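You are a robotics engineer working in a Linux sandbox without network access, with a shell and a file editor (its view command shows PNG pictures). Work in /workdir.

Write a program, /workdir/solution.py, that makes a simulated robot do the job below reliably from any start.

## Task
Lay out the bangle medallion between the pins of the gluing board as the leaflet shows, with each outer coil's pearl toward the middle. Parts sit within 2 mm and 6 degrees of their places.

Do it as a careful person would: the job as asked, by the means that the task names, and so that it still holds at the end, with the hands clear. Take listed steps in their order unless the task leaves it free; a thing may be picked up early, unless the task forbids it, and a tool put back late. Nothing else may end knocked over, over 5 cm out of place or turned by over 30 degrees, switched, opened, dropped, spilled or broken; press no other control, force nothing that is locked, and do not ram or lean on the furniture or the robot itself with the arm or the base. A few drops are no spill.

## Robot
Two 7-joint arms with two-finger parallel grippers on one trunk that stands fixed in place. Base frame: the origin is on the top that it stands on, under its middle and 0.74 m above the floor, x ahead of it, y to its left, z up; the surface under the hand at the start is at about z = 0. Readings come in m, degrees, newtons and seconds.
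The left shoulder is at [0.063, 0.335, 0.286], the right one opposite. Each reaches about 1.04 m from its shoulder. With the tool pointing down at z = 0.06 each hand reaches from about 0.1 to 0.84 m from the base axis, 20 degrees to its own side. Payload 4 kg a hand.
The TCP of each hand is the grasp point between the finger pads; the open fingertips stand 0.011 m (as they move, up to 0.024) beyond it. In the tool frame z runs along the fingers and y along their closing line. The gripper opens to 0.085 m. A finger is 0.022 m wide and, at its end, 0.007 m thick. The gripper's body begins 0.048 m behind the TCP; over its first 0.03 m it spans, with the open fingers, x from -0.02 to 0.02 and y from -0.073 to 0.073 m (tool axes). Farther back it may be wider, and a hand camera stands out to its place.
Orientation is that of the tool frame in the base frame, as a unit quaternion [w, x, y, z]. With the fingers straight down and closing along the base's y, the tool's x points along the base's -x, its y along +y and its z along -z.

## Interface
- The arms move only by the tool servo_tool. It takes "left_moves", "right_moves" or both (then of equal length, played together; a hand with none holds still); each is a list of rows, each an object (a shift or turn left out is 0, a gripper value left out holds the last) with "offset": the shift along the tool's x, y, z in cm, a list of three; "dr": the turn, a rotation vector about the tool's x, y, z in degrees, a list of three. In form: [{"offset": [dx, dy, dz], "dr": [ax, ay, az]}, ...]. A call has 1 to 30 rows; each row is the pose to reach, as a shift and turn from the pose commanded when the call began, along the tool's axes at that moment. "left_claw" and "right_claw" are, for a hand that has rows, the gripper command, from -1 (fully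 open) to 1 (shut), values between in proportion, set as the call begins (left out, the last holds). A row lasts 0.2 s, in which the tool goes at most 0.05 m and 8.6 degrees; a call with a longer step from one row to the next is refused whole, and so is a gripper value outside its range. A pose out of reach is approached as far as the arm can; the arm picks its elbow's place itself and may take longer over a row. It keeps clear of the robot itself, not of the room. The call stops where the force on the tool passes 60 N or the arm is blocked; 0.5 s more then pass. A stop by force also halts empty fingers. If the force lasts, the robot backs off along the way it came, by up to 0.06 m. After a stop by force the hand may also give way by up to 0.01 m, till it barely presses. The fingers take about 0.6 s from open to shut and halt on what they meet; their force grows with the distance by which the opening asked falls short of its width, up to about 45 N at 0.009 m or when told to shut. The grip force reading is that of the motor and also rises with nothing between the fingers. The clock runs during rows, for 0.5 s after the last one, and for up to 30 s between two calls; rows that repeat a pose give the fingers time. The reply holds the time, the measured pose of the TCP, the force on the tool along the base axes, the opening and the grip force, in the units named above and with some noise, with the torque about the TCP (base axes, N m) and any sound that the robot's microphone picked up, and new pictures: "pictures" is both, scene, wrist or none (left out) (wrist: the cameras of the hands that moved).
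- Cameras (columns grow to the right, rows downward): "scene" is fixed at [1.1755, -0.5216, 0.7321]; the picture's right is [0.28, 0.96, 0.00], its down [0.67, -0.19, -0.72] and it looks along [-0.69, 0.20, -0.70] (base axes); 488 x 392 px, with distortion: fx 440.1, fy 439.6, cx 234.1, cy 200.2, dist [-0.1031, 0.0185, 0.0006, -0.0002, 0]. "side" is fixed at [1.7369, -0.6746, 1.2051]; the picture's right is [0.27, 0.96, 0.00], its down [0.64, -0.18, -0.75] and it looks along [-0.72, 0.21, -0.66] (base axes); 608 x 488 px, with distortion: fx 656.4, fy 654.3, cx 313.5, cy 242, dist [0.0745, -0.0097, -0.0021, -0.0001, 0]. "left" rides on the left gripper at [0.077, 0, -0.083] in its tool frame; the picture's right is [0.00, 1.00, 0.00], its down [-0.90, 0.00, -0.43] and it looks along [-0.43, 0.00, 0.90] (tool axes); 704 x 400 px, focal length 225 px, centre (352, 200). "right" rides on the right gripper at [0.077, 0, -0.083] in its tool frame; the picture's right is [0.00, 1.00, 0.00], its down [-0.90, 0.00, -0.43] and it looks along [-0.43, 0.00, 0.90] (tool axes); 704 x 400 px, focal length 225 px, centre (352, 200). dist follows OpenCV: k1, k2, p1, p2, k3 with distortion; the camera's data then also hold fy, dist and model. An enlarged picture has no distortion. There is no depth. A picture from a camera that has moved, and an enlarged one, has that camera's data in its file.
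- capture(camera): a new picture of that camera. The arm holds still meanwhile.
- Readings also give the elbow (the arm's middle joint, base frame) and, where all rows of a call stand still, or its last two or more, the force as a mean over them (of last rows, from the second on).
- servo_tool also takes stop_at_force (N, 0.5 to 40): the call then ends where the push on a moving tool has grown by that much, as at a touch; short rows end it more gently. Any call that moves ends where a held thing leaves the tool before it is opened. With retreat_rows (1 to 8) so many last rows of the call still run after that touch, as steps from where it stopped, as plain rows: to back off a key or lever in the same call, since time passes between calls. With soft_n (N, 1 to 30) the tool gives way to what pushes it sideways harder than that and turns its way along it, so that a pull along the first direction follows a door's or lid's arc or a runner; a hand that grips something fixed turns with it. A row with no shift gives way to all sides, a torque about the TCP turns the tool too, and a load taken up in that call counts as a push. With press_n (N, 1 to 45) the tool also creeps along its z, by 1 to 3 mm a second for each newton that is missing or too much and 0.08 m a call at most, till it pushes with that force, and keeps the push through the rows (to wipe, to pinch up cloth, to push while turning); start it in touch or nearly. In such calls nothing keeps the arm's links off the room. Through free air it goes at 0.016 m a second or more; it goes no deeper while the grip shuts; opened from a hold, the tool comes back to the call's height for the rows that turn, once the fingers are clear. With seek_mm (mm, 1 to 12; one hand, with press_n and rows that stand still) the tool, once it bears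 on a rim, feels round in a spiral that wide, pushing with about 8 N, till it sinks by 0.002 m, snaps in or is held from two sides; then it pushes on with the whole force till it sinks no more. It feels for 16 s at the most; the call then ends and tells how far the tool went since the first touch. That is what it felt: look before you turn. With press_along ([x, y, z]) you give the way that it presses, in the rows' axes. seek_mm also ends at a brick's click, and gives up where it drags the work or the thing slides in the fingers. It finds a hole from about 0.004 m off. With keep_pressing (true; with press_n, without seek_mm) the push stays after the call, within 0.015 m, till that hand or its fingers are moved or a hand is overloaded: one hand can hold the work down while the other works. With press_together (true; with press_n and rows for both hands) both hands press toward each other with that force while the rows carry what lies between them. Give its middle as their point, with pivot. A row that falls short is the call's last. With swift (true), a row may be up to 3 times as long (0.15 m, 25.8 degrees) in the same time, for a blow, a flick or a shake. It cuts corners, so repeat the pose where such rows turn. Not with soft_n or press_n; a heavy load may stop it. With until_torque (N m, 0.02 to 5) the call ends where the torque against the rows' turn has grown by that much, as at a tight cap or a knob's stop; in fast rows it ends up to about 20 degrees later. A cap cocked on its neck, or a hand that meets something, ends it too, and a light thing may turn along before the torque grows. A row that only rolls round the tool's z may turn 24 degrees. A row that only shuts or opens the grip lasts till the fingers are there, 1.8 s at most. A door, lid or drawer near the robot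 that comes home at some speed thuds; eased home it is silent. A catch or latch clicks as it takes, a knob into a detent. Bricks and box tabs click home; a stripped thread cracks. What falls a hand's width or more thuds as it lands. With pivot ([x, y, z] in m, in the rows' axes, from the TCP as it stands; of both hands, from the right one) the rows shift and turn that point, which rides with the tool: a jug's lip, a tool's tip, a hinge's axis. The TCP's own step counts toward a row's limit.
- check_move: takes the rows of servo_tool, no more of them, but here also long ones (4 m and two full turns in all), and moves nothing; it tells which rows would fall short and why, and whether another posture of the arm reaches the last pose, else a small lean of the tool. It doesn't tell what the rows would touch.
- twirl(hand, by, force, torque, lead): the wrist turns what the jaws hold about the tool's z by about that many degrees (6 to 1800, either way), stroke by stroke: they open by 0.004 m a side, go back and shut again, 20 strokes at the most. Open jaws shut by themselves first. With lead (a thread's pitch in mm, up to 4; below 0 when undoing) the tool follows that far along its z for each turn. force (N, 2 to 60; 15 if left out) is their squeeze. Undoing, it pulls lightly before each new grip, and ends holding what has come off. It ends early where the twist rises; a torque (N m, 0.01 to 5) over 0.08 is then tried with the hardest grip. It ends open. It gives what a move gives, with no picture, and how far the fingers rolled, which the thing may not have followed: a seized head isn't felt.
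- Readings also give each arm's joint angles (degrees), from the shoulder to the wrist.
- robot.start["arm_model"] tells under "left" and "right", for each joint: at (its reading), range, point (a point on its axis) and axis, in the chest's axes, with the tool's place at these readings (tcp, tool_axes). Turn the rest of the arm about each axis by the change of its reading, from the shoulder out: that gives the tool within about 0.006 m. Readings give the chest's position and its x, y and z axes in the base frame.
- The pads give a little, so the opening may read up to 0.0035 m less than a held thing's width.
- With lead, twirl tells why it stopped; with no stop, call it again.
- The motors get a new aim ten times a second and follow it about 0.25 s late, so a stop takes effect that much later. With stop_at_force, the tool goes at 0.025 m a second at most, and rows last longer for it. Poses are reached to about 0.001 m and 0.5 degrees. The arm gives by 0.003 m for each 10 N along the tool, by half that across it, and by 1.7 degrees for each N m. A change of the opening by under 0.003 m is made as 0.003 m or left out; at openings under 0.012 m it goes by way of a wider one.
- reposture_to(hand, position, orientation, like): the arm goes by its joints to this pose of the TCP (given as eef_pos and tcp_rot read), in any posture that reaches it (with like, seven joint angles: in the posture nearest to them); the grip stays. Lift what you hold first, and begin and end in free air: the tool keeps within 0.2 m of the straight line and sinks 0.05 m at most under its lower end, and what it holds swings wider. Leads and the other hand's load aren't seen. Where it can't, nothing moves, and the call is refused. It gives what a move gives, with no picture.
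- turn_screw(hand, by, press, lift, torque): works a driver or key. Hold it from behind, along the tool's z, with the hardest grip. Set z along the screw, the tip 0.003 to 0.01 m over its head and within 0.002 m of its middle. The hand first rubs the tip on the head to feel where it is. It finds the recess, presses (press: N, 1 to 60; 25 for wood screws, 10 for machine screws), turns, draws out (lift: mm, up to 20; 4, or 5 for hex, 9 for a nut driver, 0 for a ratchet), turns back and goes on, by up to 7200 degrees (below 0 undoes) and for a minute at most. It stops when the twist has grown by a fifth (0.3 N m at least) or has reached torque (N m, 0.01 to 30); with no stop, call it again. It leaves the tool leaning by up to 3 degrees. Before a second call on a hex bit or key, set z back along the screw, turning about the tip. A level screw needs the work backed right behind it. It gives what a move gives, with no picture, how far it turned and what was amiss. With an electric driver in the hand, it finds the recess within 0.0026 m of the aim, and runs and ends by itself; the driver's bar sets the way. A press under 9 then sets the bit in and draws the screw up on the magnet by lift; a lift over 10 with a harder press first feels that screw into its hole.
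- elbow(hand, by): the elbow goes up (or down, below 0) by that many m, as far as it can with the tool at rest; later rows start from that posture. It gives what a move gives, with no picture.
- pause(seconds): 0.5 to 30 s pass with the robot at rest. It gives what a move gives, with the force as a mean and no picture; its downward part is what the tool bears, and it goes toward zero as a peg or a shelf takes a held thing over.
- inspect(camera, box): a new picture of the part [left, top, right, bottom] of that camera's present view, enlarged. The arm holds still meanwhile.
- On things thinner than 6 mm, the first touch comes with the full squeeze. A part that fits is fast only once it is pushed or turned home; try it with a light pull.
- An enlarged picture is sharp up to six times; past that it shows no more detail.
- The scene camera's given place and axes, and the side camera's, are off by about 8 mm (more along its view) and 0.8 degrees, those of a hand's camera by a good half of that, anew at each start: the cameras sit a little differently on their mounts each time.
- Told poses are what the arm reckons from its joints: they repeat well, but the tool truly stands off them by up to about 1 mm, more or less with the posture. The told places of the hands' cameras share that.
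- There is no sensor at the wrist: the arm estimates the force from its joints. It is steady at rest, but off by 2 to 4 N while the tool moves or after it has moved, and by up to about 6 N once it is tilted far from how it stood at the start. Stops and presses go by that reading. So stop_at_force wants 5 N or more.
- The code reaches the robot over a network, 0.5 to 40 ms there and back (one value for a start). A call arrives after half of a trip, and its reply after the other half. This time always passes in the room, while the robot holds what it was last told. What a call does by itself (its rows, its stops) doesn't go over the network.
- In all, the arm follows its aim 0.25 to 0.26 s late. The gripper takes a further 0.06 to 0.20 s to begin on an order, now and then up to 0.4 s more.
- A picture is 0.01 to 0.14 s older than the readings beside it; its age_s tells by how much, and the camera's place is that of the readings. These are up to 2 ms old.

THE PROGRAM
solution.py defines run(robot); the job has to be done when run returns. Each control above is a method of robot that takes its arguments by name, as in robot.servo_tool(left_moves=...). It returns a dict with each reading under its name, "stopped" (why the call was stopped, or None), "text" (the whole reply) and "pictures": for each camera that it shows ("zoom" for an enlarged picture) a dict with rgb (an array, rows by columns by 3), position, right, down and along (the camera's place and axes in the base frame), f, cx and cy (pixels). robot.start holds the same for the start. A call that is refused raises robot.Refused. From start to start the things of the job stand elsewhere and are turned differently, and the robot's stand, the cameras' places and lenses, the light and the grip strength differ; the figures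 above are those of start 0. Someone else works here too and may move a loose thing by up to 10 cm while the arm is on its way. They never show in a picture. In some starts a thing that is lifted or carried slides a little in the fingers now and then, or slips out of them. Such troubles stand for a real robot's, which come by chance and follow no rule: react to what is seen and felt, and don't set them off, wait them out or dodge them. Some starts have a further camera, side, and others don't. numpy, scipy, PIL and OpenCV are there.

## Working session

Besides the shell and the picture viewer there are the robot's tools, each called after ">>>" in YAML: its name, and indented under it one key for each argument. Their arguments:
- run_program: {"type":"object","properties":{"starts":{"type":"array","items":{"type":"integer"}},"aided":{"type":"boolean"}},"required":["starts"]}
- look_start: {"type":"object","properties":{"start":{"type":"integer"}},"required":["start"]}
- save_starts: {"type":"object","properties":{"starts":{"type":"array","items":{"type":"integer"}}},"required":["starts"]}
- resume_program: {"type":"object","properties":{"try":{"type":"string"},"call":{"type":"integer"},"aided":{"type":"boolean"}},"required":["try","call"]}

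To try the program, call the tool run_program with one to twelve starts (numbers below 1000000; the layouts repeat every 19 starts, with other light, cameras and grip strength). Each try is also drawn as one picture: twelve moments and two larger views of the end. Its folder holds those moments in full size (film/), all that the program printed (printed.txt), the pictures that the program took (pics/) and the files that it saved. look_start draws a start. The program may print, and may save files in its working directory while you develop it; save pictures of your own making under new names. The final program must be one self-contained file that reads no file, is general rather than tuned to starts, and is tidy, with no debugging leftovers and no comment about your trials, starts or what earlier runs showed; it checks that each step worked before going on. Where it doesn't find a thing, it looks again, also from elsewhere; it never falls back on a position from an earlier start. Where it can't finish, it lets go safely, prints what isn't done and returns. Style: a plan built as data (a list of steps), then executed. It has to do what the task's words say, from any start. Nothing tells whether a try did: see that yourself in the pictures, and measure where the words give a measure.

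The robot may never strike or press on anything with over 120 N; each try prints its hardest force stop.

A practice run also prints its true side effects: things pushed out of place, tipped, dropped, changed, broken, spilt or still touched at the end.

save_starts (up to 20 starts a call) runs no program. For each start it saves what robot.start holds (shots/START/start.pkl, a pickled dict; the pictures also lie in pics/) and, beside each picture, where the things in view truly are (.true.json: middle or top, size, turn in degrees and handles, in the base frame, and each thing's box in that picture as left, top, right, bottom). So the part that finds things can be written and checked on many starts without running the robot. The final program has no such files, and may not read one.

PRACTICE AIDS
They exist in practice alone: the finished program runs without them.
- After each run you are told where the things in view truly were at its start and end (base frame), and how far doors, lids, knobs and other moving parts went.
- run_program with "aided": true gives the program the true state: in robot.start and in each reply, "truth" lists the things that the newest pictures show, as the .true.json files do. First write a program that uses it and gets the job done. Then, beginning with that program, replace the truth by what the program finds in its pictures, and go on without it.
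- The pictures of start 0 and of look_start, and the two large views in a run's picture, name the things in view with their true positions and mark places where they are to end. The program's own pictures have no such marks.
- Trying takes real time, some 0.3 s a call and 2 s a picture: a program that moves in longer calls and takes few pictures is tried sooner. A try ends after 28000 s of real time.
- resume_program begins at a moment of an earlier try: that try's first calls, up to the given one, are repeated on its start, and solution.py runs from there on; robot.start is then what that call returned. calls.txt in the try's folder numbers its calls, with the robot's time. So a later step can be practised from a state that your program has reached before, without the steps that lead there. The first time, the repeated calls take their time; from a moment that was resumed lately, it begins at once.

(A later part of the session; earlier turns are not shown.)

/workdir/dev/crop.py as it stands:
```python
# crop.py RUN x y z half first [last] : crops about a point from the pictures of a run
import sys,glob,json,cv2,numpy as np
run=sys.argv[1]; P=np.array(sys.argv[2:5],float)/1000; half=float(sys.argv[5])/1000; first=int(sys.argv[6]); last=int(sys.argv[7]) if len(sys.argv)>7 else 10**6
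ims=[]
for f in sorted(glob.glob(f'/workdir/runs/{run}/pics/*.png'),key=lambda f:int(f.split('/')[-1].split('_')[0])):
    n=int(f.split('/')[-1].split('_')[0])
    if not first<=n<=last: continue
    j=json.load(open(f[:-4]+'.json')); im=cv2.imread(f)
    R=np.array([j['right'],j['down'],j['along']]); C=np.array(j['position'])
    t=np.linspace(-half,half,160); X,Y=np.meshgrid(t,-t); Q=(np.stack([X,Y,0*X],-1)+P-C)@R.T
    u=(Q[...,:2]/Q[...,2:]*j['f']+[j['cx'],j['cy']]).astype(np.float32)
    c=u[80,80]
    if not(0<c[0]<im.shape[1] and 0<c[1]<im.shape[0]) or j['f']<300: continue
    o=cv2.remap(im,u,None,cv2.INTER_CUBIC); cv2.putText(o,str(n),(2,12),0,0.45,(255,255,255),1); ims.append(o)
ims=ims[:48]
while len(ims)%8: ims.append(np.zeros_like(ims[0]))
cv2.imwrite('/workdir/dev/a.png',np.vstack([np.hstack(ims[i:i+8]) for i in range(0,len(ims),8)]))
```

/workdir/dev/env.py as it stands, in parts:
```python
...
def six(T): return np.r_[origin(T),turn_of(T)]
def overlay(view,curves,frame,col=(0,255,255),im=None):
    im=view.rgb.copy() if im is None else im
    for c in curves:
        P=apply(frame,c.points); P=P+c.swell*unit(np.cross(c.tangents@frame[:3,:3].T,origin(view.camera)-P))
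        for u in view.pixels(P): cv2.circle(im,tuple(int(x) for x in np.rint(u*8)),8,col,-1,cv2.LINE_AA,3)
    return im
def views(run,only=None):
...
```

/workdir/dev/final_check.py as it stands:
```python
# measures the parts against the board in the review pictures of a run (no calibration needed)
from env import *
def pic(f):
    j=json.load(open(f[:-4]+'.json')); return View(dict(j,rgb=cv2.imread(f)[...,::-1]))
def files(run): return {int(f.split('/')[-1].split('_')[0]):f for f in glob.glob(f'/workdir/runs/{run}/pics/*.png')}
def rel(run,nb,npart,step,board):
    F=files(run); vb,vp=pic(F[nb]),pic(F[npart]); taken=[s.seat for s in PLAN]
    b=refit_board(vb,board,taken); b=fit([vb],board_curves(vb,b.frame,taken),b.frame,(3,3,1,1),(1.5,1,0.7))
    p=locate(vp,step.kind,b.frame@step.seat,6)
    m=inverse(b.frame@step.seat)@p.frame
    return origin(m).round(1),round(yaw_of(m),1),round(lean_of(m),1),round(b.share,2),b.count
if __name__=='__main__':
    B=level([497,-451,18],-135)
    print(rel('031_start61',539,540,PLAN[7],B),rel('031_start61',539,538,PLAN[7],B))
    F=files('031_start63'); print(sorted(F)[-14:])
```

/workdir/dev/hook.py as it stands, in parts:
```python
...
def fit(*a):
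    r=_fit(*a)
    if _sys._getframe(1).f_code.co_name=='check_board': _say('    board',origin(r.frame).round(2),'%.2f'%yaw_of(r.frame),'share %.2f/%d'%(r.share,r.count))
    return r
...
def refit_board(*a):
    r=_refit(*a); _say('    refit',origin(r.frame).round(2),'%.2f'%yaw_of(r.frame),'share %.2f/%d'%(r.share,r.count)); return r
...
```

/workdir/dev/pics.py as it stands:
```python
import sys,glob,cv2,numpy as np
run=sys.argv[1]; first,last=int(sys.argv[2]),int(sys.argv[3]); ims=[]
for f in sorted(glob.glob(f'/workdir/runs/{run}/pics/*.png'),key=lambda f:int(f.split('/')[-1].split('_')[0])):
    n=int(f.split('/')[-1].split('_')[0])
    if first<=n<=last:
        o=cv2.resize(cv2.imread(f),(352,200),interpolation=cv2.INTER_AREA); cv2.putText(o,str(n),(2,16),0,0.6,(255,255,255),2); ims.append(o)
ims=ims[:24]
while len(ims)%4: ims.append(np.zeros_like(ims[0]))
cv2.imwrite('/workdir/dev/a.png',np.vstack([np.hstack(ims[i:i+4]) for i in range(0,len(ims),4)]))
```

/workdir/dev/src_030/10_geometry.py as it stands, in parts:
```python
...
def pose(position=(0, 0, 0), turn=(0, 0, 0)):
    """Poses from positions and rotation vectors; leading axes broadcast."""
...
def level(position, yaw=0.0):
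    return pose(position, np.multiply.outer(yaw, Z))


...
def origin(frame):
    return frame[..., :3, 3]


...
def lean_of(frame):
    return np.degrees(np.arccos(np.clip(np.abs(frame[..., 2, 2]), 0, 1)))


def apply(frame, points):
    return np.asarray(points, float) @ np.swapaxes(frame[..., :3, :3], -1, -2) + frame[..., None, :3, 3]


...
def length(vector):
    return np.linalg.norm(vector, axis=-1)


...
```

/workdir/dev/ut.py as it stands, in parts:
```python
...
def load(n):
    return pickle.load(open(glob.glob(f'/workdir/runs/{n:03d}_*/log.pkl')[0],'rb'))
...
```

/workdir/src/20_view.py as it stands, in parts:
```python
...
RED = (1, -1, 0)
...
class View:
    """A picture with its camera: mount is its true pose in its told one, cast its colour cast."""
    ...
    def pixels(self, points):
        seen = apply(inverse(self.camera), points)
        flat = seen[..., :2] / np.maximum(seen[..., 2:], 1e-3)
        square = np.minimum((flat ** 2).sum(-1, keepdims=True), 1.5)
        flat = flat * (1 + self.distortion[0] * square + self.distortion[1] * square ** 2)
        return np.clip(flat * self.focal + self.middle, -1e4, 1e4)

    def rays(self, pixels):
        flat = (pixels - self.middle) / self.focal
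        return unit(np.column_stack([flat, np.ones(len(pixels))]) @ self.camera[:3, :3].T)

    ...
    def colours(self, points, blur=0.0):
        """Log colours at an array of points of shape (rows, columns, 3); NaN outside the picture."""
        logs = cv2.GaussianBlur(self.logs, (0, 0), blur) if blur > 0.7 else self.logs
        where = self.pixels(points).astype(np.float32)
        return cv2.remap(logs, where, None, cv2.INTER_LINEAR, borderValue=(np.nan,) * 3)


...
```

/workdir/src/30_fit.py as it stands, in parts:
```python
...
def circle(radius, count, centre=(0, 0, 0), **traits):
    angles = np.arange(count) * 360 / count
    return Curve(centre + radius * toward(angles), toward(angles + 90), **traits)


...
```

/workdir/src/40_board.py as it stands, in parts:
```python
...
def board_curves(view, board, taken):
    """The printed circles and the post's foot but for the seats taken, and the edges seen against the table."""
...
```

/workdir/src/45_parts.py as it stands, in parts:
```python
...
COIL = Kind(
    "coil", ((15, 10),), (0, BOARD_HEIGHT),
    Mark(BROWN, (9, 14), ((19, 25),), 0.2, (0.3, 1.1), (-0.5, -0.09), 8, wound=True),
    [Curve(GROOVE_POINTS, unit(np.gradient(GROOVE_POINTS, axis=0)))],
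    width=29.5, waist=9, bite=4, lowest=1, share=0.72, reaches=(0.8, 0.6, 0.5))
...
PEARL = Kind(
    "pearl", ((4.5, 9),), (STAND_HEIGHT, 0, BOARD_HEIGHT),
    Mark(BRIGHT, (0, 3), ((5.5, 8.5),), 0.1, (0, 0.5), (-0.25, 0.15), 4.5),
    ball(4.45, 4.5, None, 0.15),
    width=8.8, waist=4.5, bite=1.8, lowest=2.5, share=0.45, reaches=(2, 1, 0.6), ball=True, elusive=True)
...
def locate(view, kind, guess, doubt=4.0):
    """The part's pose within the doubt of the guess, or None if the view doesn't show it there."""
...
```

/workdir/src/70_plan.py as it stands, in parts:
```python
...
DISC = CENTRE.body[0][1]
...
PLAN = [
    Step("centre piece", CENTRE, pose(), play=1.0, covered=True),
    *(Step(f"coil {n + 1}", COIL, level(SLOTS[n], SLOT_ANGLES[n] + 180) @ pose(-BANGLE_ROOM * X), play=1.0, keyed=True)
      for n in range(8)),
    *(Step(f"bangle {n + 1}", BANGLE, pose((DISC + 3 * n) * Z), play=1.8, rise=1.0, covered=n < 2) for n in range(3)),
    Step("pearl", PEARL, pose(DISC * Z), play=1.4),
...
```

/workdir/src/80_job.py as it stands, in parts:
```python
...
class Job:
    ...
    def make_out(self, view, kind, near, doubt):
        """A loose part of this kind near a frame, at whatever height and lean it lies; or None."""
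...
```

```bash
cd /workdir; for d in runs/03[046]_*; do echo "$d"; grep -E 'locate pearl|seated pearl|    board' $d/trace.txt | grep -B2 'seated pearl' | grep -v '^--' | sed -E 's/ +/ /g; s/yaw [-0-9.]* lean [0-9.]* moved.*share/ /; s/share [0-9./]*$//' | paste - - - | cut -c1-190; done
```

```text
runs/030_start39
 board [ 496.54 -450.92 17.97] -135.35 	 locate pearl at [ 496.2 -450.1 19. ]   1.00/72 TRUTH d[ 0.2 -0.1] z0 tilt 1	 seated pearl True [-0.4 -0.8 -0.2] lean 0.0 
 board [ 494.83 -451.55 17.64] -135.38 	 locate pearl at [ 494.7 -450.5 19.1]   1.00/72 TRUTH d[-1.3 -0.5] z0 tilt 1	 seated pearl True [-0.6 -0.8 0.3] lean 0.0 
runs/030_start40
 board [ 496.53 -451.21 17.69] -134.92 	 locate pearl at [ 497.1 -451.7 18.8]   0.85/61 TRUTH d[0.1 0.3] z-0 tilt 1	 seated pearl True [-0. 0.7 -0.1] lean 0.0 
 board [ 496.66 -451.46 17.44] -134.80 	 locate pearl at [ 497.1 -452.4 19. ]   0.93/67 TRUTH d[ 0.1 -0.4] z-0 tilt 1	 seated pearl True [0.3 1. 0.3] lean 0.0 
runs/030_start42
 board [ 496.26 -450.5 17.49] -135.29 	 locate pearl at [ 495.8 -450.1 18.9]   1.00/72 TRUTH d[-0.2 -0.1] z-0 tilt 2	 seated pearl True [ 0. -0.6 0.2] lean 0.0 
 board [ 495.8 -451.18 17.96] -135.24 	 locate pearl at [ 495.1 -450.5 18.9]   1.00/72 TRUTH d[-0.9 -0.5] z-0 tilt 2	 seated pearl True [ 0. -0.9 -0.2] lean 0.0 
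runs/030_start44
 board [ 532.32 -487.68 17.7 ] -135.23 	 locate pearl at [ 531.9 -488. 19.2]   0.74/53 TRUTH d[-0.1 -1. ] z0 tilt 2	 seated pearl True [ 0.6 -0.1 0.3] lean 0.0 
 board [ 532.66 -486.63 18.12] -135.16 	 locate pearl at [ 532.3 -487.7 19.3]   0.89/64 TRUTH d[ 0.3 -0.7] z0 tilt 2	 seated pearl True [ 1. 0.5 -0.1] lean 0.0 
 board [ 532.19 -487.04 17.64] -135.12 	 locate pearl at [ 531.9 -487.6 19.1]   1.00/72 TRUTH d[-0.1 -0.6] z0 tilt 2	 seated pearl True [0.6 0.2 0.3] lean 0.0 
runs/030_start45
 board [ 496.68 -451.13 17.61] -135.04 	 locate pearl at [ 497. -451.7 19.1]   0.78/56 TRUTH d[-0. -0.7] z0	 seated pearl True [0.2 0.6 0.2] lean 0.0 
 board [ 496.81 -450.95 17.34] -135.11 	 locate pearl at [ 496.7 -451.7 18.7]   1.00/72 TRUTH d[-0.3 -0.7] z-0	 seated pearl True [0.7 0.4 0.1] lean 0.0 
runs/030_start47
 board [ 496.86 -451.08 18.03] -134.91 	 locate pearl at [ 496.6 -451.4 19.3]   1.00/72 TRUTH d[ 0.6 -0.4] z0 tilt 4	 seated pearl True [0.4 0. 0.1] lean 0.0 
 board [ 496.85 -450.57 17.38] -134.94 	 locate pearl at [ 496.6 -451.2 19.4]   1.00/72 TRUTH d[ 0.6 -0.2] z0 tilt 4	 seated pearl True [0.6 0.3 0.8] lean 0.0 
runs/030_start49
 board [ 497.22 -451.17 17.83] -134.96 	 locate pearl at [ 496.9 -451.3 19.2]   0.92/66 TRUTH d[ 0.9 -0.3] z0 tilt 1	 seated pearl True [ 0.3 -0.2 0.2] lean 0.0 
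 board [ 496.98 -450.84 17.54] -134.99 	 locate pearl at [ 496.8 -451. 19.4]   1.00/72 TRUTH d[ 0.8 -0. ] z0 tilt 1	 seated pearl True [ 0.3 -0. 0.6] lean 0.0 
runs/030_start50
 board [ 496.62 -450.83 17.35] -135.05 	 locate pearl at [ 496.9 -451.2 18.5]   0.85/61 TRUTH d[-0.1 -0.2] z-1 tilt 2	 seated pearl True [ 0. 0.4 -0.1] lean 0.0 
 board [ 496.28 -450.46 17.58] -134.93 	 locate pearl at [ 496.6 -451.1 18.9]   1.00/72 TRUTH d[-0.4 -0.1] z-0 tilt 2	 seated pearl True [0.2 0.7 0.1] lean 0.0 
runs/030_start51
 board [ 497.3 -451.51 17.39] -134.52 	 locate pearl at [ 497.4 -450.3 18.3]   1.00/72 TRUTH d[ 0.4 -0.3] z-1 tilt 2	 seated pearl True [-0.9 -0.7 -0.2] lean 0.0 
 board [ 497.98 -451.16 17.19] -134.56 	 locate pearl at [ 498.1 -450.2 18.6]   1.00/72 TRUTH d[ 1.1 -0.2] z-0 tilt 2	 seated pearl True [-0.8 -0.6 0.2] lean 0.0 
runs/030_start52
 board [ 496.3 -451.73 16.84] -134.88 	 locate pearl at [ 496.3 -451.8 18.2]   0.69/50 TRUTH d[-0.7 -0.8] z-1 tilt 1	 seated pearl True [0.1 0.1 0.1] lean 0.0 
 board [ 496.61 -451.43 16.91] -134.84 	 locate pearl at [ 496.7 -451.7 17.8]   0.92/66 TRUTH d[-0.3 -0.7] z-1 tilt 1	 seated pearl True [ 0.1 0.3 -0.3] lean 0.0 
runs/030_start53
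 board [ 495.97 -449.86 17.39] -135.03 	 locate pearl at [ 495.5 -449.5 18.6]   0.99/71 TRUTH d[-0.5 0.5] z1 tilt 7	 seated pearl True [ 0.1 -0.6 -0. ] lean 0.0 
 board [ 495.92 -449.5 17.49] -135.06 	 locate pearl at [ 495. -449.1 18.9]   1.00/72 TRUTH d[-1. 0.9] z1 tilt 7	 seated pearl True [ 0.4 -1. 0.2] lean 0.0 
runs/030_start54
 board [ 496.67 -450.81 18.21] -134.97 	 locate pearl at [ 496.8 -451.6 19.5]   0.74/53 TRUTH d[-0.2 0.4] z0 tilt 1	 seated pearl True [0.5 0.6 0.1] lean 0.0 
 board [ 496.04 -450.62 17.7 ] -134.89 	 locate pearl at [ 496.4 -451.5 19.6]   1.00/72 TRUTH d[-0.6 0.5] z1 tilt 1	 seated pearl True [0.4 0.9 0.7] lean 0.0 
runs/034_start0
 board [ 496.89 -452.69 17.82] -135.07 	 locate pearl at [ 496.9 -453.2 18.9]   0.76/55 TRUTH d[-0.1 -0.2] z-0 tilt 1	 seated pearl True [ 0.4 0.4 -0.1] lean 0.0 
 board [ 496.26 -452.74 17.36] -134.93 	 locate pearl at [ 496.4 -453.5 19.3]   0.97/70 TRUTH d[-0.6 -0.5] z0 tilt 1	 seated pearl True [0.4 0.6 0.7] lean 0.0 
runs/034_start2
 board [ 496.75 -450.05 18.09] -135.26 	 locate pearl at [ 496.6 -450.4 19.2]   0.85/61 TRUTH d[-0.4 1.6] z0 tilt 2	 seated pearl True [ 0.3 0.1 -0.1] lean 0.0 
 board [ 496.21 -449.69 17.57] -135.20 	 locate pearl at [ 496. -450.4 19.2]   0.92/66 TRUTH d[-1. 1.6] z0 tilt 2	 seated pearl True [0.7 0.4 0.4] lean 0.0 
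runs/034_start47
 board [ 497.4 -450.83 18.09] -134.92 	 locate pearl at [ 498.1 -451.2 19.2]   0.99/71 TRUTH d[ 0.1 -0.2] z0 tilt 1	 seated pearl True [-0.2 0.7 -0.1] lean 0.0 
 board [ 497.3 -450.61 17.39] -134.92 	 locate pearl at [ 498. -451.2 19. ]   0.99/71 TRUTH d[ 0. -0.2] z0 tilt 1	 seated pearl True [-0.1 0.9 0.4] lean 0.0 
runs/034_start52
 board [ 496.84 -451.68 17.74] -134.89 	 locate pearl at [ 497.5 -452. 19.3]   0.72/52 TRUTH d[ 0.5 -1. ] z0 tilt 3	 seated pearl True [-0.2 0.7 0.4] lean 0.0 
 board [ 496.64 -451.35 17.64] -134.86 	 locate pearl at [ 497.4 -451.6 19. ]   0.94/68 TRUTH d[ 0.4 -0.6] z-0 tilt 3	 seated pearl True [-0.4 0.7 0.2] lean 0.0 
runs/034_start61
 board [ 496.4 -451.48 17.95] -134.94 	 locate pearl at [ 497. -452.3 19.2]   0.82/59 TRUTH d[ 0. -0.3] z0 tilt 1	 seated pearl True [0.1 1. 0. ] lean 0.0 
 board [ 498.07 -450.93 16.16] -134.87 	 locate pearl at [ 497.5 -452.7 18.7]   1.00/72 TRUTH d[ 0.5 -0.7] z-0 tilt 1	 seated pearl True [1.7 0.8 1.3] lean 0.0 
runs/034_start62
 board [521.92 425.56 17.71] -45.10 	 locate pearl at [522.5 425.8 19. ]   0.85/61 TRUTH d[ 0.5 -0.2] z-0	 seated pearl True [0.2 0.6 0.1] lean 0.0 
 board [521.97 425.07 17.63] -45.27 	 locate pearl at [522.3 425.2 19.5]   1.00/72 TRUTH d[ 0.3 -0.8] z0	 seated pearl True [0.1 0.3 0.6] lean 0.0 
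 board [522.09 426.1 17.32] -45.35 	 locate pearl at [522.6 426. 19.2]   1.00/72 TRUTH d[ 0.6 -0. ] z0	 seated pearl True [0.5 0.3 0.7] lean 0.0 
runs/034_start63
 board [ 531.76 -486.73 17.77] -134.90 	 locate pearl at [ 531.7 -486.9 19.2]   0.86/62 TRUTH d[-0.3 0.1] z0 tilt 2	 seated pearl True [0.2 0.1 0.2] lean 0.0 
 board [ 531.76 -486.17 17.17] -134.80 	 locate pearl at [ 531.5 -486.6 19.2]   0.99/71 TRUTH d[-0.5 0.4] z0 tilt 2	 seated pearl True [0.5 0.2 0.8] lean 0.0 
runs/034_start65
 board [486.43 460.35 18.11] -44.93 	 locate pearl at [487.4 460.9 19.5]   0.83/60 TRUTH d[-0.6 -1.1] z0 tilt 1	 seated pearl True [0.3 1.1 0.1] lean 0.0 
 board [486.91 460.01 17.99] -44.97 	 locate pearl at [487.5 460.8 19.6]   1.00/72 TRUTH d[-0.5 -0.2] z1 tilt 1	 seated pearl True [-0.2 0.9 0.4] lean 0.0 
runs/036_start76
 board [ 496.2 -450.58 17.5 ] -135.10 	 locate pearl at [ 495.3 -451.1 18.3]   0.72/52 TRUTH d[-0.7 0.9] z-1 tilt 2	 seated pearl True [ 1. -0.3 -0.4] lean 0.0 
 board [ 496.3 -450.16 17.1 ] -135.11 	 locate pearl at [ 495. -451.5 18.9]   1.00/72 TRUTH d[-1. 0.5] z-0 tilt 2	 seated pearl True [1.8 0. 0.6] lean 0.0 
runs/036_start79
 board [ 496.58 -451.79 17.54] -135.46 	 locate pearl at [ 496.5 -452. 18.5]   0.85/61 TRUTH d[-0.5 0. ] z-1 tilt 1	 seated pearl True [ 0.2 0.1 -0.3] lean 0.0 
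 board [ 496.35 -451.56 17.35] -135.25 	 locate pearl at [ 496.3 -452.2 18.8]   0.97/70 TRUTH d[-0.7 -0.2] z-0 tilt 1	 seated pearl True [0.5 0.5 0.2] lean 0.0 
runs/036_start81
 board [522.65 425.89 18.29] -44.83 	 locate pearl at [521.1 421.7 19.5]   1.00/72 TRUTH d[1.1 0.7] z2 tilt 104	 seated pearl False [ 1.9 -4. -0. ] lean 0.0 
 board [521.9 425.83 18.13] -44.78 	 locate pearl at [520.7 421.5 19.5]   0.97/70 TRUTH d[0.7 0.5] z2 tilt 104	 seated pearl False [ 2.2 -3.9 0.1] lean 0.0 
 board [522.18 425.85 18.09] -44.83 	 locate pearl at [521.2 423.6 19.5]   1.00/72 TRUTH d[0.2 0.6] z3 tilt 76	 seated pearl False [ 0.9 -2.3 0.2] lean 0.0 
 board [522.19 425.9 17.98] -44.79 	 locate pearl at [521.1 423.5 19.5]   1.00/72 TRUTH d[0.1 0.5] z3 tilt 76	 seated pearl False [ 1. -2.5 0.3] lean 0.0 
 board [522.51 425.7 18.26] -44.75 	 locate pearl at [522.2 425.7 19.5]   1.00/72 TRUTH d[ 0.2 -0.3] z3 tilt 49	 seated pearl True [-0.2 -0.3 0. ] lean 0.0 
 board [522.45 425.73 17.91] -44.77 	 locate pearl at [522.1 426.1 19.4]   1.00/72 TRUTH d[0.1 0.1] z3 tilt 49	 seated pearl True [-0.5 0. 0.3] lean 0.0 
runs/036_start82
 board [ 531.57 -486.29 17.91] -135.32 	 locate pearl at [ 528. -488.6 18. ]   0.94/68 TRUTH d[0. 0.4] z2 tilt 134	 seated pearl False [ 4.1 -0.9 -1.1] lean 0.0 
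 board [ 531.35 -486.42 18.18] -135.34 	 locate pearl at [ 529.9 -487.3 19.1]   1.00/72 TRUTH d[-0.1 -0.3] z1 tilt 170	 seated pearl False [ 1.6 -0.4 -0.3] lean 0.0 
 board [ 531.48 -486.21 18.01] -135.31 	 locate pearl at [ 530. -487.1 19.1]   0.99/71 TRUTH d[-0. -0.1] z1 tilt 170	 seated pearl False [ 1.7 -0.5 -0.1] lean 0.0 
 board [ 531.82 -486.38 17.59] -135.36 	 locate pearl at [ 531.5 -486.1 19.1]   1.00/72 TRUTH d[ 0.5 -0.1] z1 tilt 167	 seated pearl True [ 0.1 -0.4 0.3] lean 0.0 
 board [ 531.56 -486.32 17.9 ] -135.33 	 locate pearl at [ 531.2 -485.7 19.5]   1.00/72 TRUTH d[0.2 0.3] z2 tilt 167	 seated pearl True [-0.2 -0.6 0.4] lean 0.0 
```

```bash
cd /workdir/dev; cat > t74.py <<'EOF'
# pearl against the thick pins, in every sharp picture of the finished centre
from env import *
from final_check import pic,files
run=sys.argv[1]; B=level([float(a) for a in sys.argv[2:4]]+[18],float(sys.argv[4])); F=files(run); ims=[]
taken=[s.seat for s in PLAN[:13]]; last=None
for n in sorted(F)[-int(sys.argv[5]):]:
    v=pic(F[n]); u=v.pixels(origin(B)[None])[0]
    if not(30<u[0]<670 and 30<u[1]<370): continue
    if v.focal[0]<900:
        b=refit_board(v,B,taken); b=fit([v],board_curves(v,b.frame,taken),b.frame,(3,3,1,1),(1.5,1,.7)); last=(n,b,origin(v.camera)); continue
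    if last and length(origin(v.camera)-last[2])<1.5:
        p=locate(v,PEARL,last[1].frame@pose(DISC*Z),6)
        if p: print(n,last[0],'board',six(last[1].frame).round(1),last[1].count,'pearl off',(origin(p.frame)-origin(last[1].frame)).round(2),round(p.share,2),'eye',(origin(v.camera)-origin(B)).round())
EOF
python3 t74.py 035_start76 496.5 -451 -135 80;echo; python3 t74.py 035_start79 496.5 -451 -135 80; python3 crop.py 035_start82 532 -486 18 150 560 700; grep -n -c . ../runs/035_start82/calls.txt
```

```text
497 496 board [ 494.3 -444.1   13.3   -0.7   -0.4 -135. ] 157 pearl off [ 0.49 -1.73  1.21] 0.78 eye [  0. -78. 138.]
618 617 board [ 493.3 -444.1   13.7   -0.2   -1.4 -135. ] 100 pearl off [ 1.4  -1.94  1.25] 0.9 eye [ -0.  -7. 166.]

457 456 board [ 498.4 -444.2    9.7    0.2   -0.3 -135.6] 149 pearl off [-0.42 -1.61  1.19] 0.79 eye [  3. -80. 137.]
566 565 board [ 496.9 -444.3    9.7    0.7   -0.8 -135.5] 106 pearl off [ 0.81 -1.67  1.23] 0.96 eye [  0. -11. 166.]
793
```

```bash
cd /workdir/dev; ls ../runs/035_start82/pics/*.png | sed 's/.*\///' | sort -n | tail -95 | tr '\n' ' '; python3 pics.py 035_start82 590 760
```

```text
609_zoom.png 618_zoom.png 621_right.png 622_zoom.png 624_right.png 625_zoom.png 629_right.png 630_zoom.png 632_right.png 633_zoom.png 636_zoom.png 638_zoom.png 640_zoom.png 649_zoom.png 653_right.png 654_zoom.png 656_right.png 657_zoom.png 660_right.png 661_zoom.png 663_right.png 664_zoom.png 667_zoom.png 671_zoom.png 680_zoom.png 683_right.png 684_zoom.png 686_right.png 687_zoom.png 692_right.png 693_zoom.png 695_right.png 696_zoom.png 698_zoom.png 700_zoom.png 707_zoom.png 708_zoom.png 714_zoom.png 723_zoom.png 724_zoom.png 726_zoom.png 728_zoom.png 735_zoom.png 736_zoom.png 745_zoom.png 748_zoom.png 749_zoom.png 751_zoom.png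 753_zoom.png 760_zoom.png 761_zoom.png 766_zoom.png 771_zoom.png 780_zoom.png 786_zoom.png 787_zoom.png 789_zoom.png 791_zoom.png 792_zoom.png 793_zoom.png 795_zoom.png 796_zoom.png 797_zoom.png 799_zoom.png 800_zoom.png 801_zoom.png 803_zoom.png 804_zoom.png 805_zoom.png 807_zoom.png 808_zoom.png 809_zoom.png 811_zoom.png 812_zoom.png 813_zoom.png 815_zoom.png 816_zoom.png 817_zoom.png 819_zoom.png 820_zoom.png 821_zoom.png 823_zoom.png 826_zoom.png 827_zoom.png 831_zoom.png 832_zoom.png 835_zoom.png 836_zoom.png 837_zoom.png 839_zoom.png 840_zoom.png 841_zoom.png 843_zoom.png 844_zoom.png 845_zoom.png 
```

View /workdir/dev/a.png

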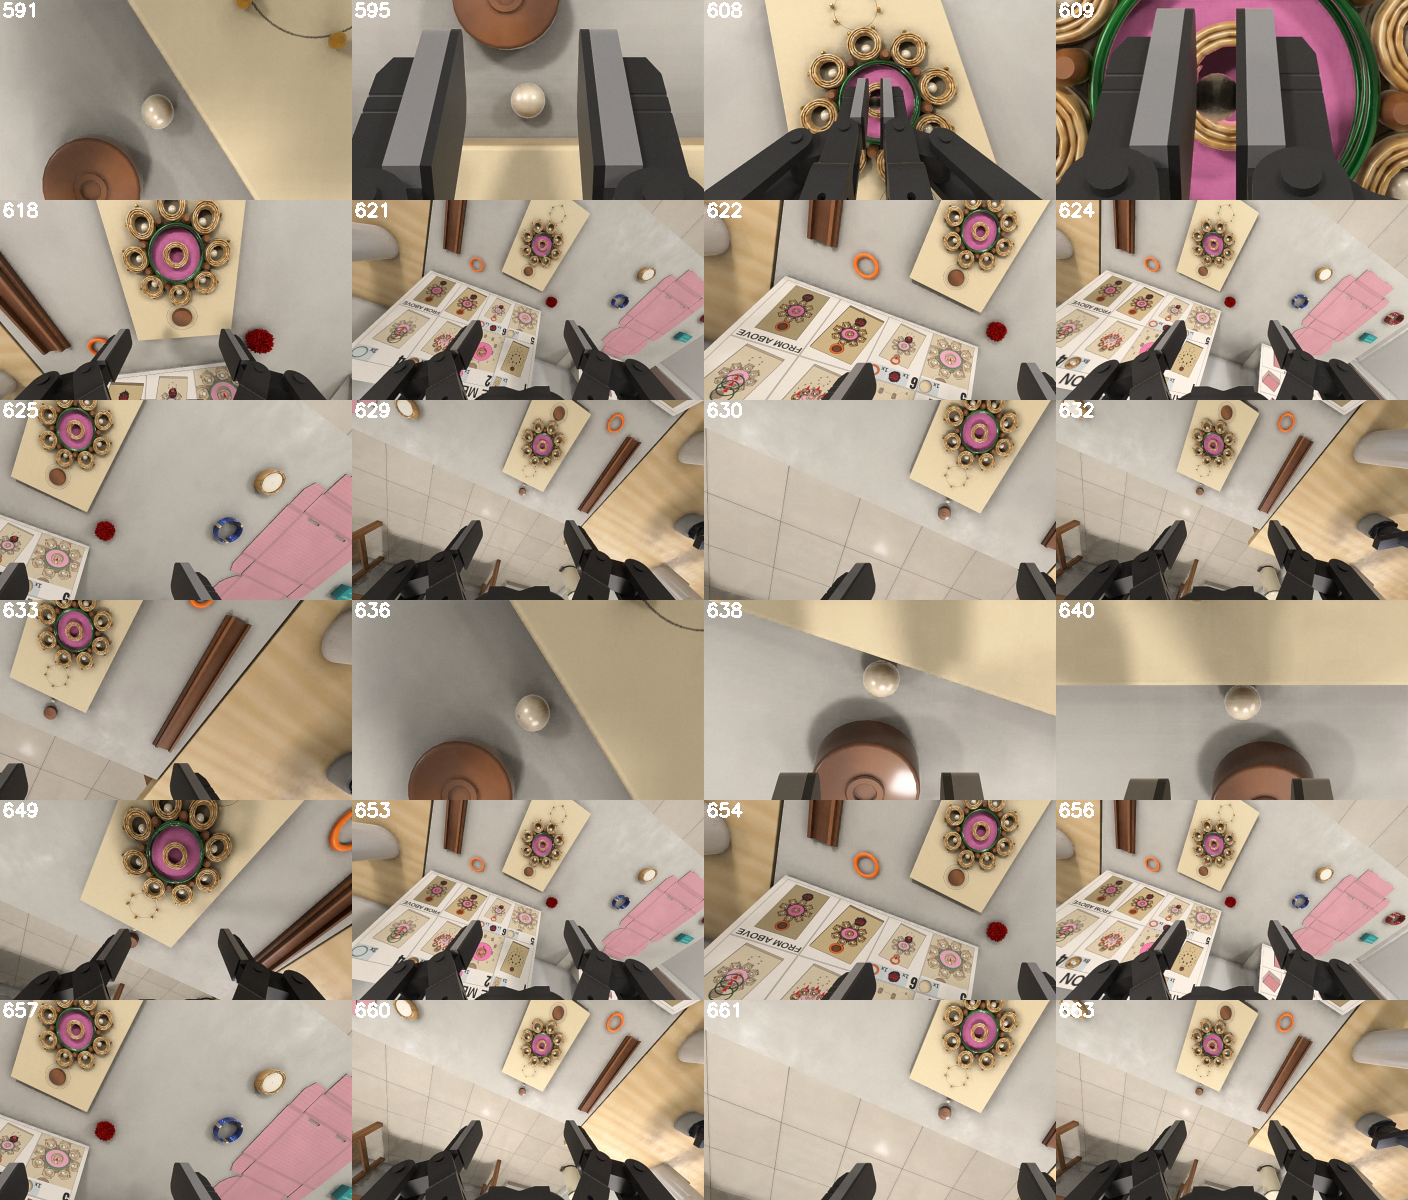

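```bash
cd /workdir/dev; python3 - <<'EOF'
import cv2,numpy as np,glob
F={int(f.split('/')[-1].split('_')[0]):f for f in glob.glob('/workdir/runs/035_start82/pics/*.png')}
print([n for n in sorted(F) if 470<n<600 and 'zoom' in F[n]])
ims=[cv2.imread(F[n]) for n in (609,708,714,724)]
cv2.imwrite('a.png',np.vstack([np.hstack(ims[:2]),np.hstack(ims[2:])]))
EOF
cp a.png b.png; python3 pics.py 035_start82 490 590
```

```text
[471, 474, 475, 477, 479, 489, 491, 493, 495, 505, 509, 512, 516, 519, 521, 524, 526, 538, 542, 545, 549, 552, 555, 557, 559, 573, 578, 581, 586, 589, 591, 595]
```

View /workdir/dev/b.png

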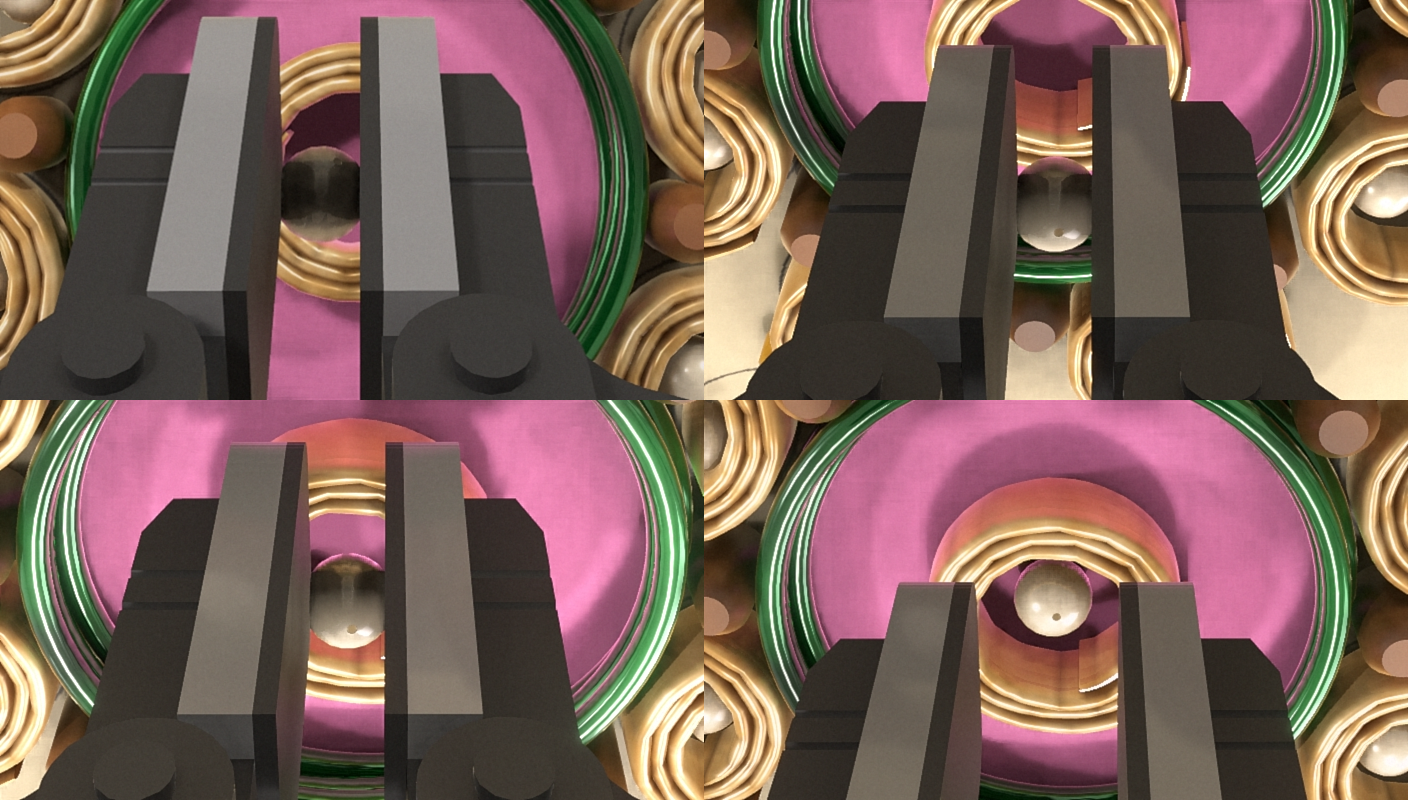

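View /workdir/dev/a.png

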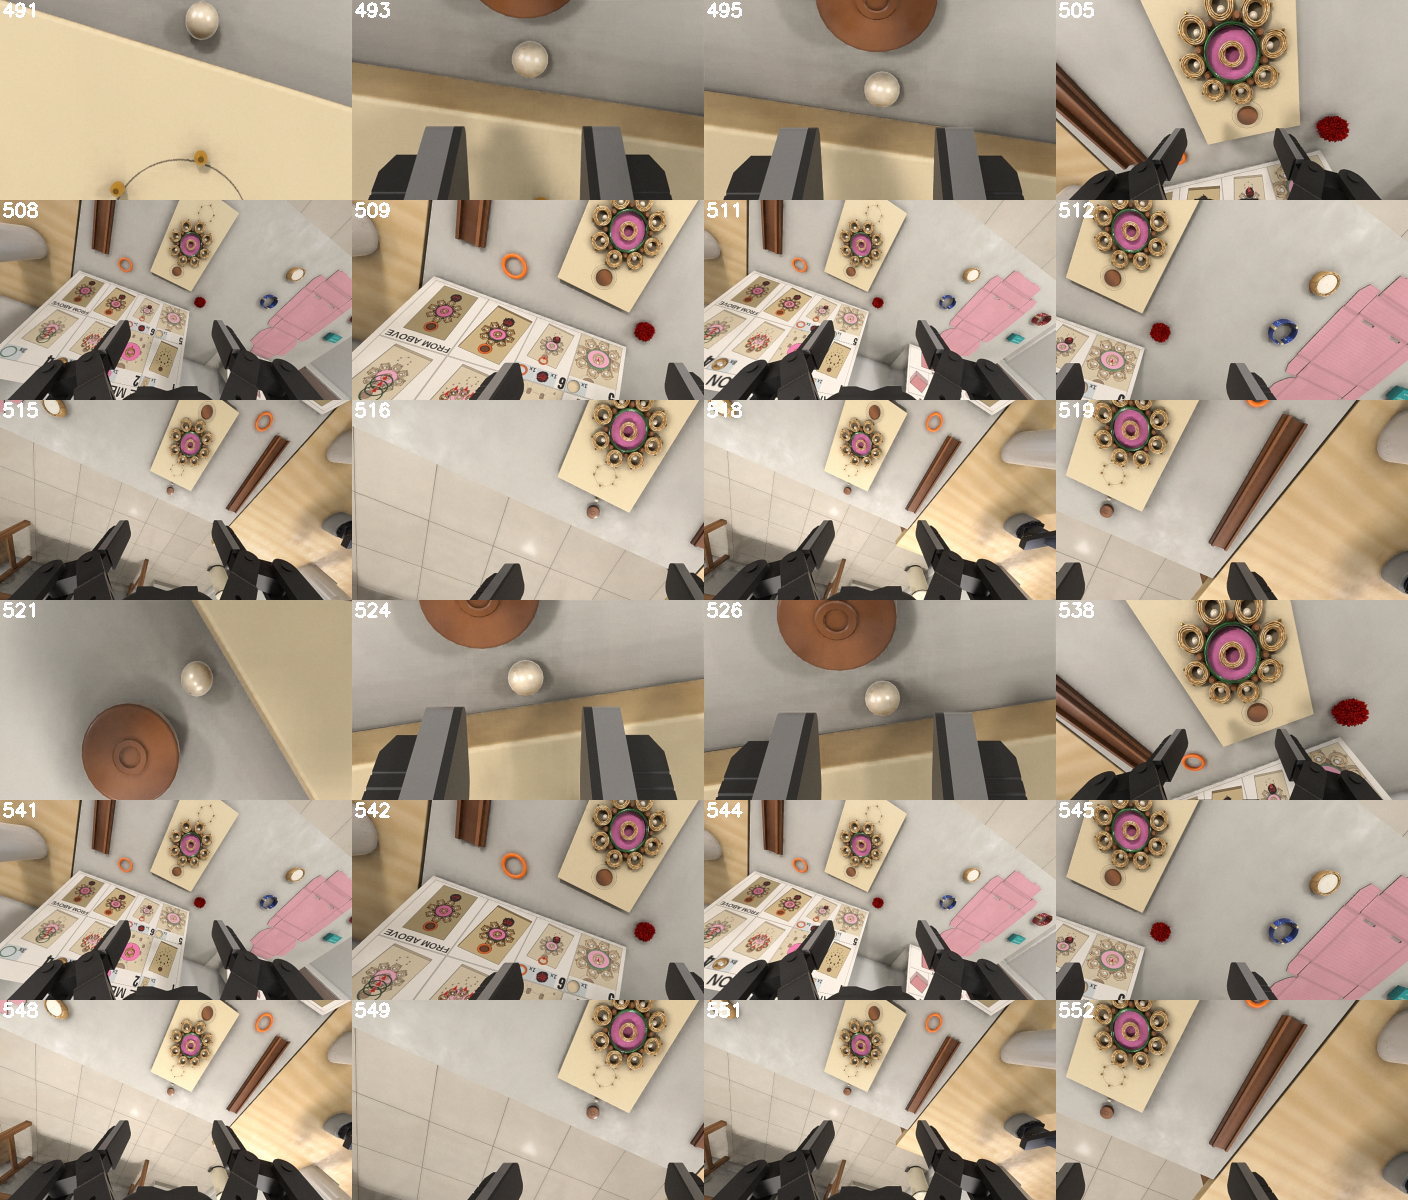

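```bash
cd /workdir/dev; python3 pics.py 035_start81 372 500; cat > t75.py <<'EOF'
from env import *
from final_check import pic,files
F=files('035_start82')
def sight(n,px):
    v=pic(F[n]); return origin(v.camera),v.rays(np.array([px],float))[0]
(a,u),(b,w)=sight(521,(394,158)),sight(524,(346,156))
t=np.linalg.lstsq(np.c_[u,-w],b-a,rcond=None)[0]; print('pearl centre',a+t[0]*u,b+t[1]*w)
v=pic(F[521])
for h in (12,0):
    P=a+u*(h+4.5-a[2])/u[2]; f=locate(v,PEARL,level(P-4.5*Z),14); print(h,f and (f.share,f.count))
EOF
python3 t75.py
```

```text
pearl centre [ 630.37 -381.5    10.9 ] [ 625.44 -373.49   10.97]
12 (0.8888888888888888, 64)
0 (0.7083333333333334, 51)
```

View /workdir/dev/a.png

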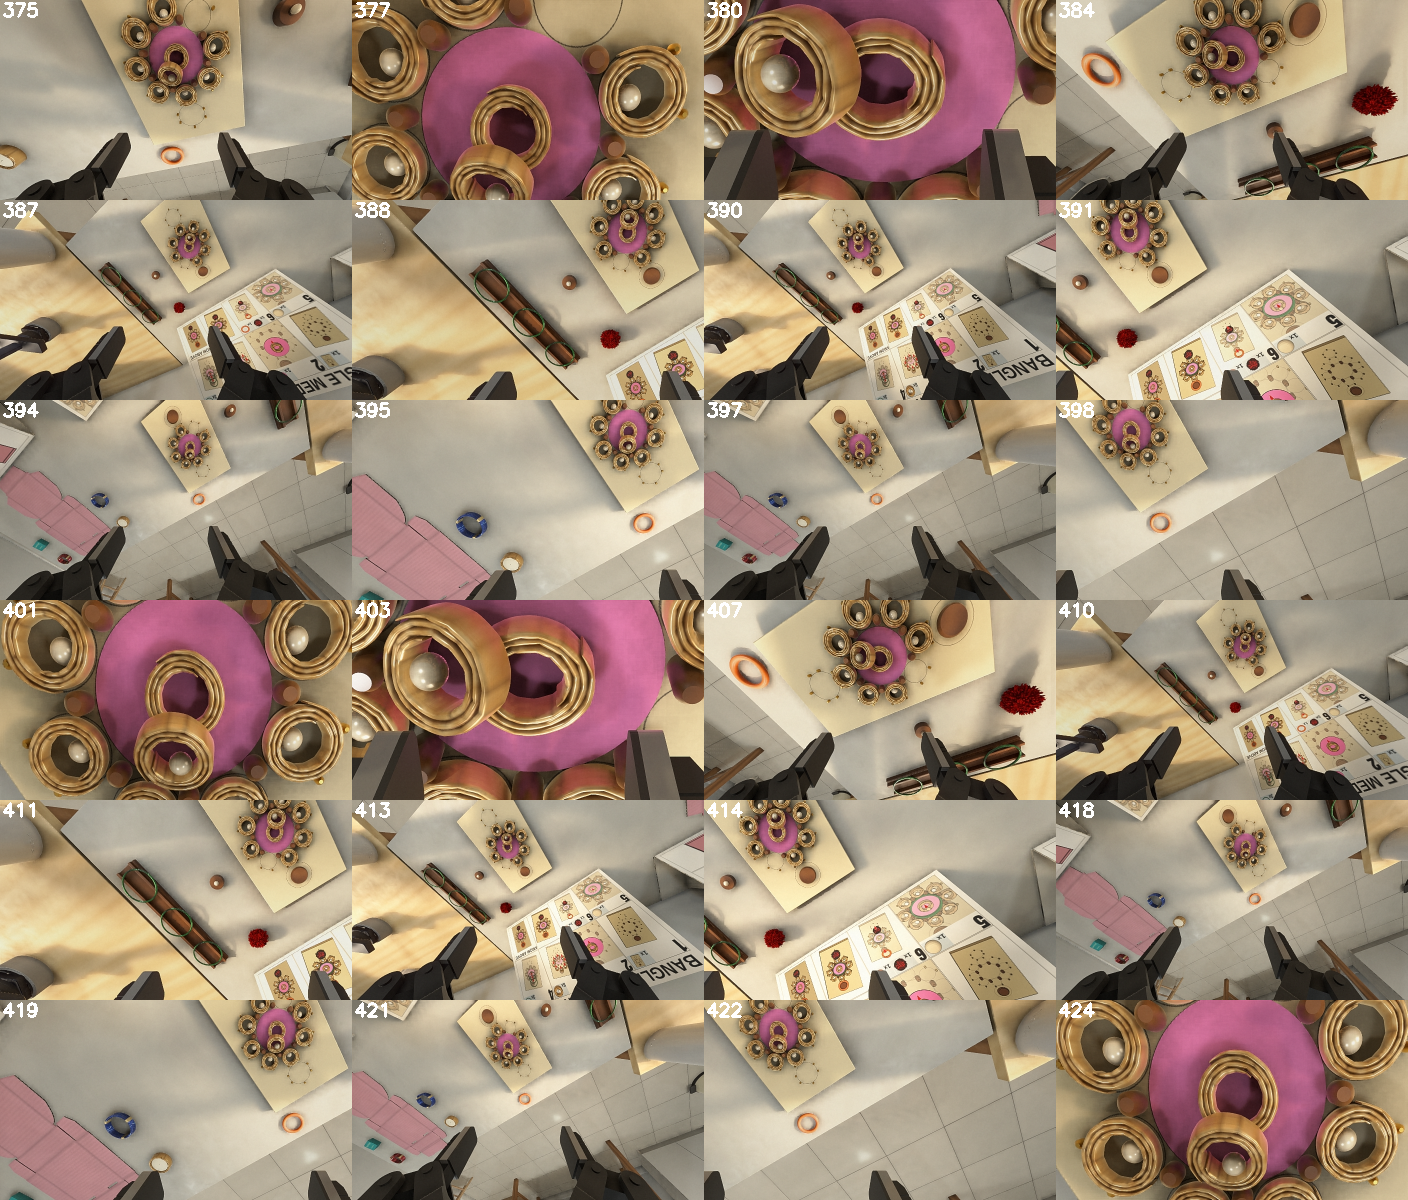

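```bash
cd /workdir/dev; cat > t76.py <<'EOF'
from env import *
from final_check import files
def calibrated(run,ref):
    e=pickle.load(open(f'/workdir/runs/{ref}/views.pkl','rb'))[20]; F=files(run)
    def pic(n): return View(dict(json.load(open(F[n][:-4]+'.json')),rgb=cv2.imread(F[n])[...,::-1]),e['mount'],e['cast'])
    return pic,e['board'],F
if __name__=='__main__':
    pic,B,F=calibrated('035_start81','036_start81')
    j=Job(None); j.board=B; j.laid=list(PLAN[:8]); ims=[]
    print([n for n in sorted(F) if 420<n<470])
    for a,b in ((377,380),(401,403),(424,427),(447,450)):
        if a not in F: continue
        while b not in F: b-=1
        v=pic(a); c=v.rays(np.array([[352,200.]]))[0]; eye=origin(v.camera); near=level(eye+c*(18-eye[2])/c[2])
        w=pic(b); c=w.rays(np.array([[352,200.]]))[0]
        p=j.make_out(v,COIL,near,14); print(a,p and (six(p.frame),lean_of(p.frame)))
        if not p: continue
        f=locate(v,COIL,p.frame); print('   own',f and f.share)
        f=locate(w,COIL,p.frame); print('   next',f and (six(f.frame),f.share))
        q=j.make_out(w,COIL,p.frame,14); print('   next made out',q and (six(q.frame),lean_of(q.frame),locate(w,COIL,q.frame).share))
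        ims.append(np.hstack([overlay(v,COIL.curves,p.frame),overlay(w,COIL.curves,p.frame)]))
    cv2.imwrite('a.png',np.vstack(ims[:3])[...,::-1])
EOF
python3 t76.py
python3 - <<'EOF'
from t76 import *
pic,B,F=calibrated('035_start82','036_start82')
def sight(n,px):
    v=pic(n); return origin(v.camera),v.rays(np.array([px],float))[0]
(a,u),(b,w)=sight(521,(394,158)),sight(524,(346,156))
t=np.linalg.lstsq(np.c_[u,-w],b-a,rcond=None)[0]; print('pearl centre',a+t[0]*u,b+t[1]*w)
v=pic(521)
for h in (12,0):
    P=a+u*(h+4.5-a[2])/u[2]; f=locate(v,PEARL,level(P-4.5*Z),14); print(h,f and (f.share,f.count))
EOF
```

```text
[421, 422, 424, 426, 431, 434, 435, 437, 438, 441, 442, 444, 445, 447, 452, 453, 455, 456, 459, 460, 462, 463, 465, 468]
377 (array([523.48, 427.85,  25.05,  17.21, -21.8 ,  17.22]), np.float64(27.666680901412555))
   own 0.75
   next None
   next made out None
401 (array([523.62, 427.43,  25.3 ,  11.47, -20.44,  18.08]), np.float64(23.33499085022428))
   own 0.75
   next None
   next made out None
424 (array([523.37, 427.24,  25.48,  11.55, -20.8 ,  18.27]), np.float64(23.690372526166172))
   own 0.7419354838709677
   next None
   next made out None
447 None
pearl centre [ 624.49 -380.02    5.9 ] [ 624.58 -380.15    5.9 ]
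12 (0.8333333333333334, 60)
0 (0.875, 63)
```

```bash
cd /workdir/dev; sed -n '/def choose_release/,/def leads/p' ../src/80_job.py; cat > t77.py <<'EOF'
from env import *
runs=sorted(r.split('/')[-2] for r in glob.glob('/workdir/runs/*/views.pkl')); R=[]
for run in runs:
    if int(run[:3])<18 or int(run[:3]) in (22,23,24,25,26,27,28,32,33): continue
    V=views(run,lambda n,e:e['tag']=='look_down_at' and any(f['kind']=='pearl' and f['frame'] is not None for f in e['fits']))
    for n,v in enumerate(V):
        if v is None: continue
        f=[f for f in v.e['fits'] if f['kind']=='pearl' and f['frame'] is not None][0]['frame']
        if origin(f)[2]>16: continue
        t=np.nan_to_num(v.colours(apply(f,circle(10,24).points)[None])@RED)[0]
        R.append((round(float(np.percentile(t,30)),2),round(float(origin(f)[2])),run,n))
R.sort(); print(len(R)); print(R[:14]); print(R[-3:])
EOF
python3 t77.py
```

```text
    def choose_release(self, step):
        tools, cost = self.releases(step, self.held.frame, [self.relief(margin) for margin in MARGINS[:2]])
        cost = cost + np.abs(self.arm.twist_of(tools) - self.arm.twist_of(self.arm.tool)) / 60
        if np.isinf(cost.min()):
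            raise Setback("it can't be set down as it is held")
        return tools[cost.argmin()]

    # ------------------------------------------------------------ one step

    def make_out(self, view, kind, near, doubt):
        """A loose part of this kind near a frame, at whatever height and lean it lies; or None."""
        guesses = [level([*origin(near)[:2], height]) for height in kind.levels]
        guesses = [near] + [guess for guess in guesses if self.may_lie(guess)]
        if kind is COIL:
            guesses += list(guesses[-1] @ TUMBLES)
        fits, new = [], []
        for found in filter(None, (locate(view, kind, guess, doubt) for guess in guesses)):
            fits.append(found)
            new.append(self.is_new(kind, found.frame))
            if new[-1] and found.share > 0.93:
                break
        best = [found for found, is_new in zip(fits, new) if is_new and all(
            other.count <= found.count or apart(other.frame, found.frame) > 12 for other in fits)]
        return Part(kind, best_fit(best).frame, traced=True) if best else None

    def leads(self, step):
117
[(0.01, 12, '020_start36', 110), (0.02, 12, '020_start36', 14), (0.02, 12, '021_start17', 124), (0.04, 12, '021_start17', 14), (0.05, 12, '034_start61', 14), (0.25, 12, '018_start36', 121), (0.26, 12, '018_start36', 123), (0.27, 12, '020_start37', 112), (0.28, 12, '018_start36', 134), (0.3, 12, '018_start30', 114), (0.31, 12, '018_start31', 103), (0.31, 12, '029_start43', 127), (0.32, 12, '018_start34', 137), (0.32, 12, '020_start12', 14)]
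[(0.41, 12, '018_start26', 105), (0.42, 12, '034_start61', 137), (0.45, 12, '030_start39', 14)]
```

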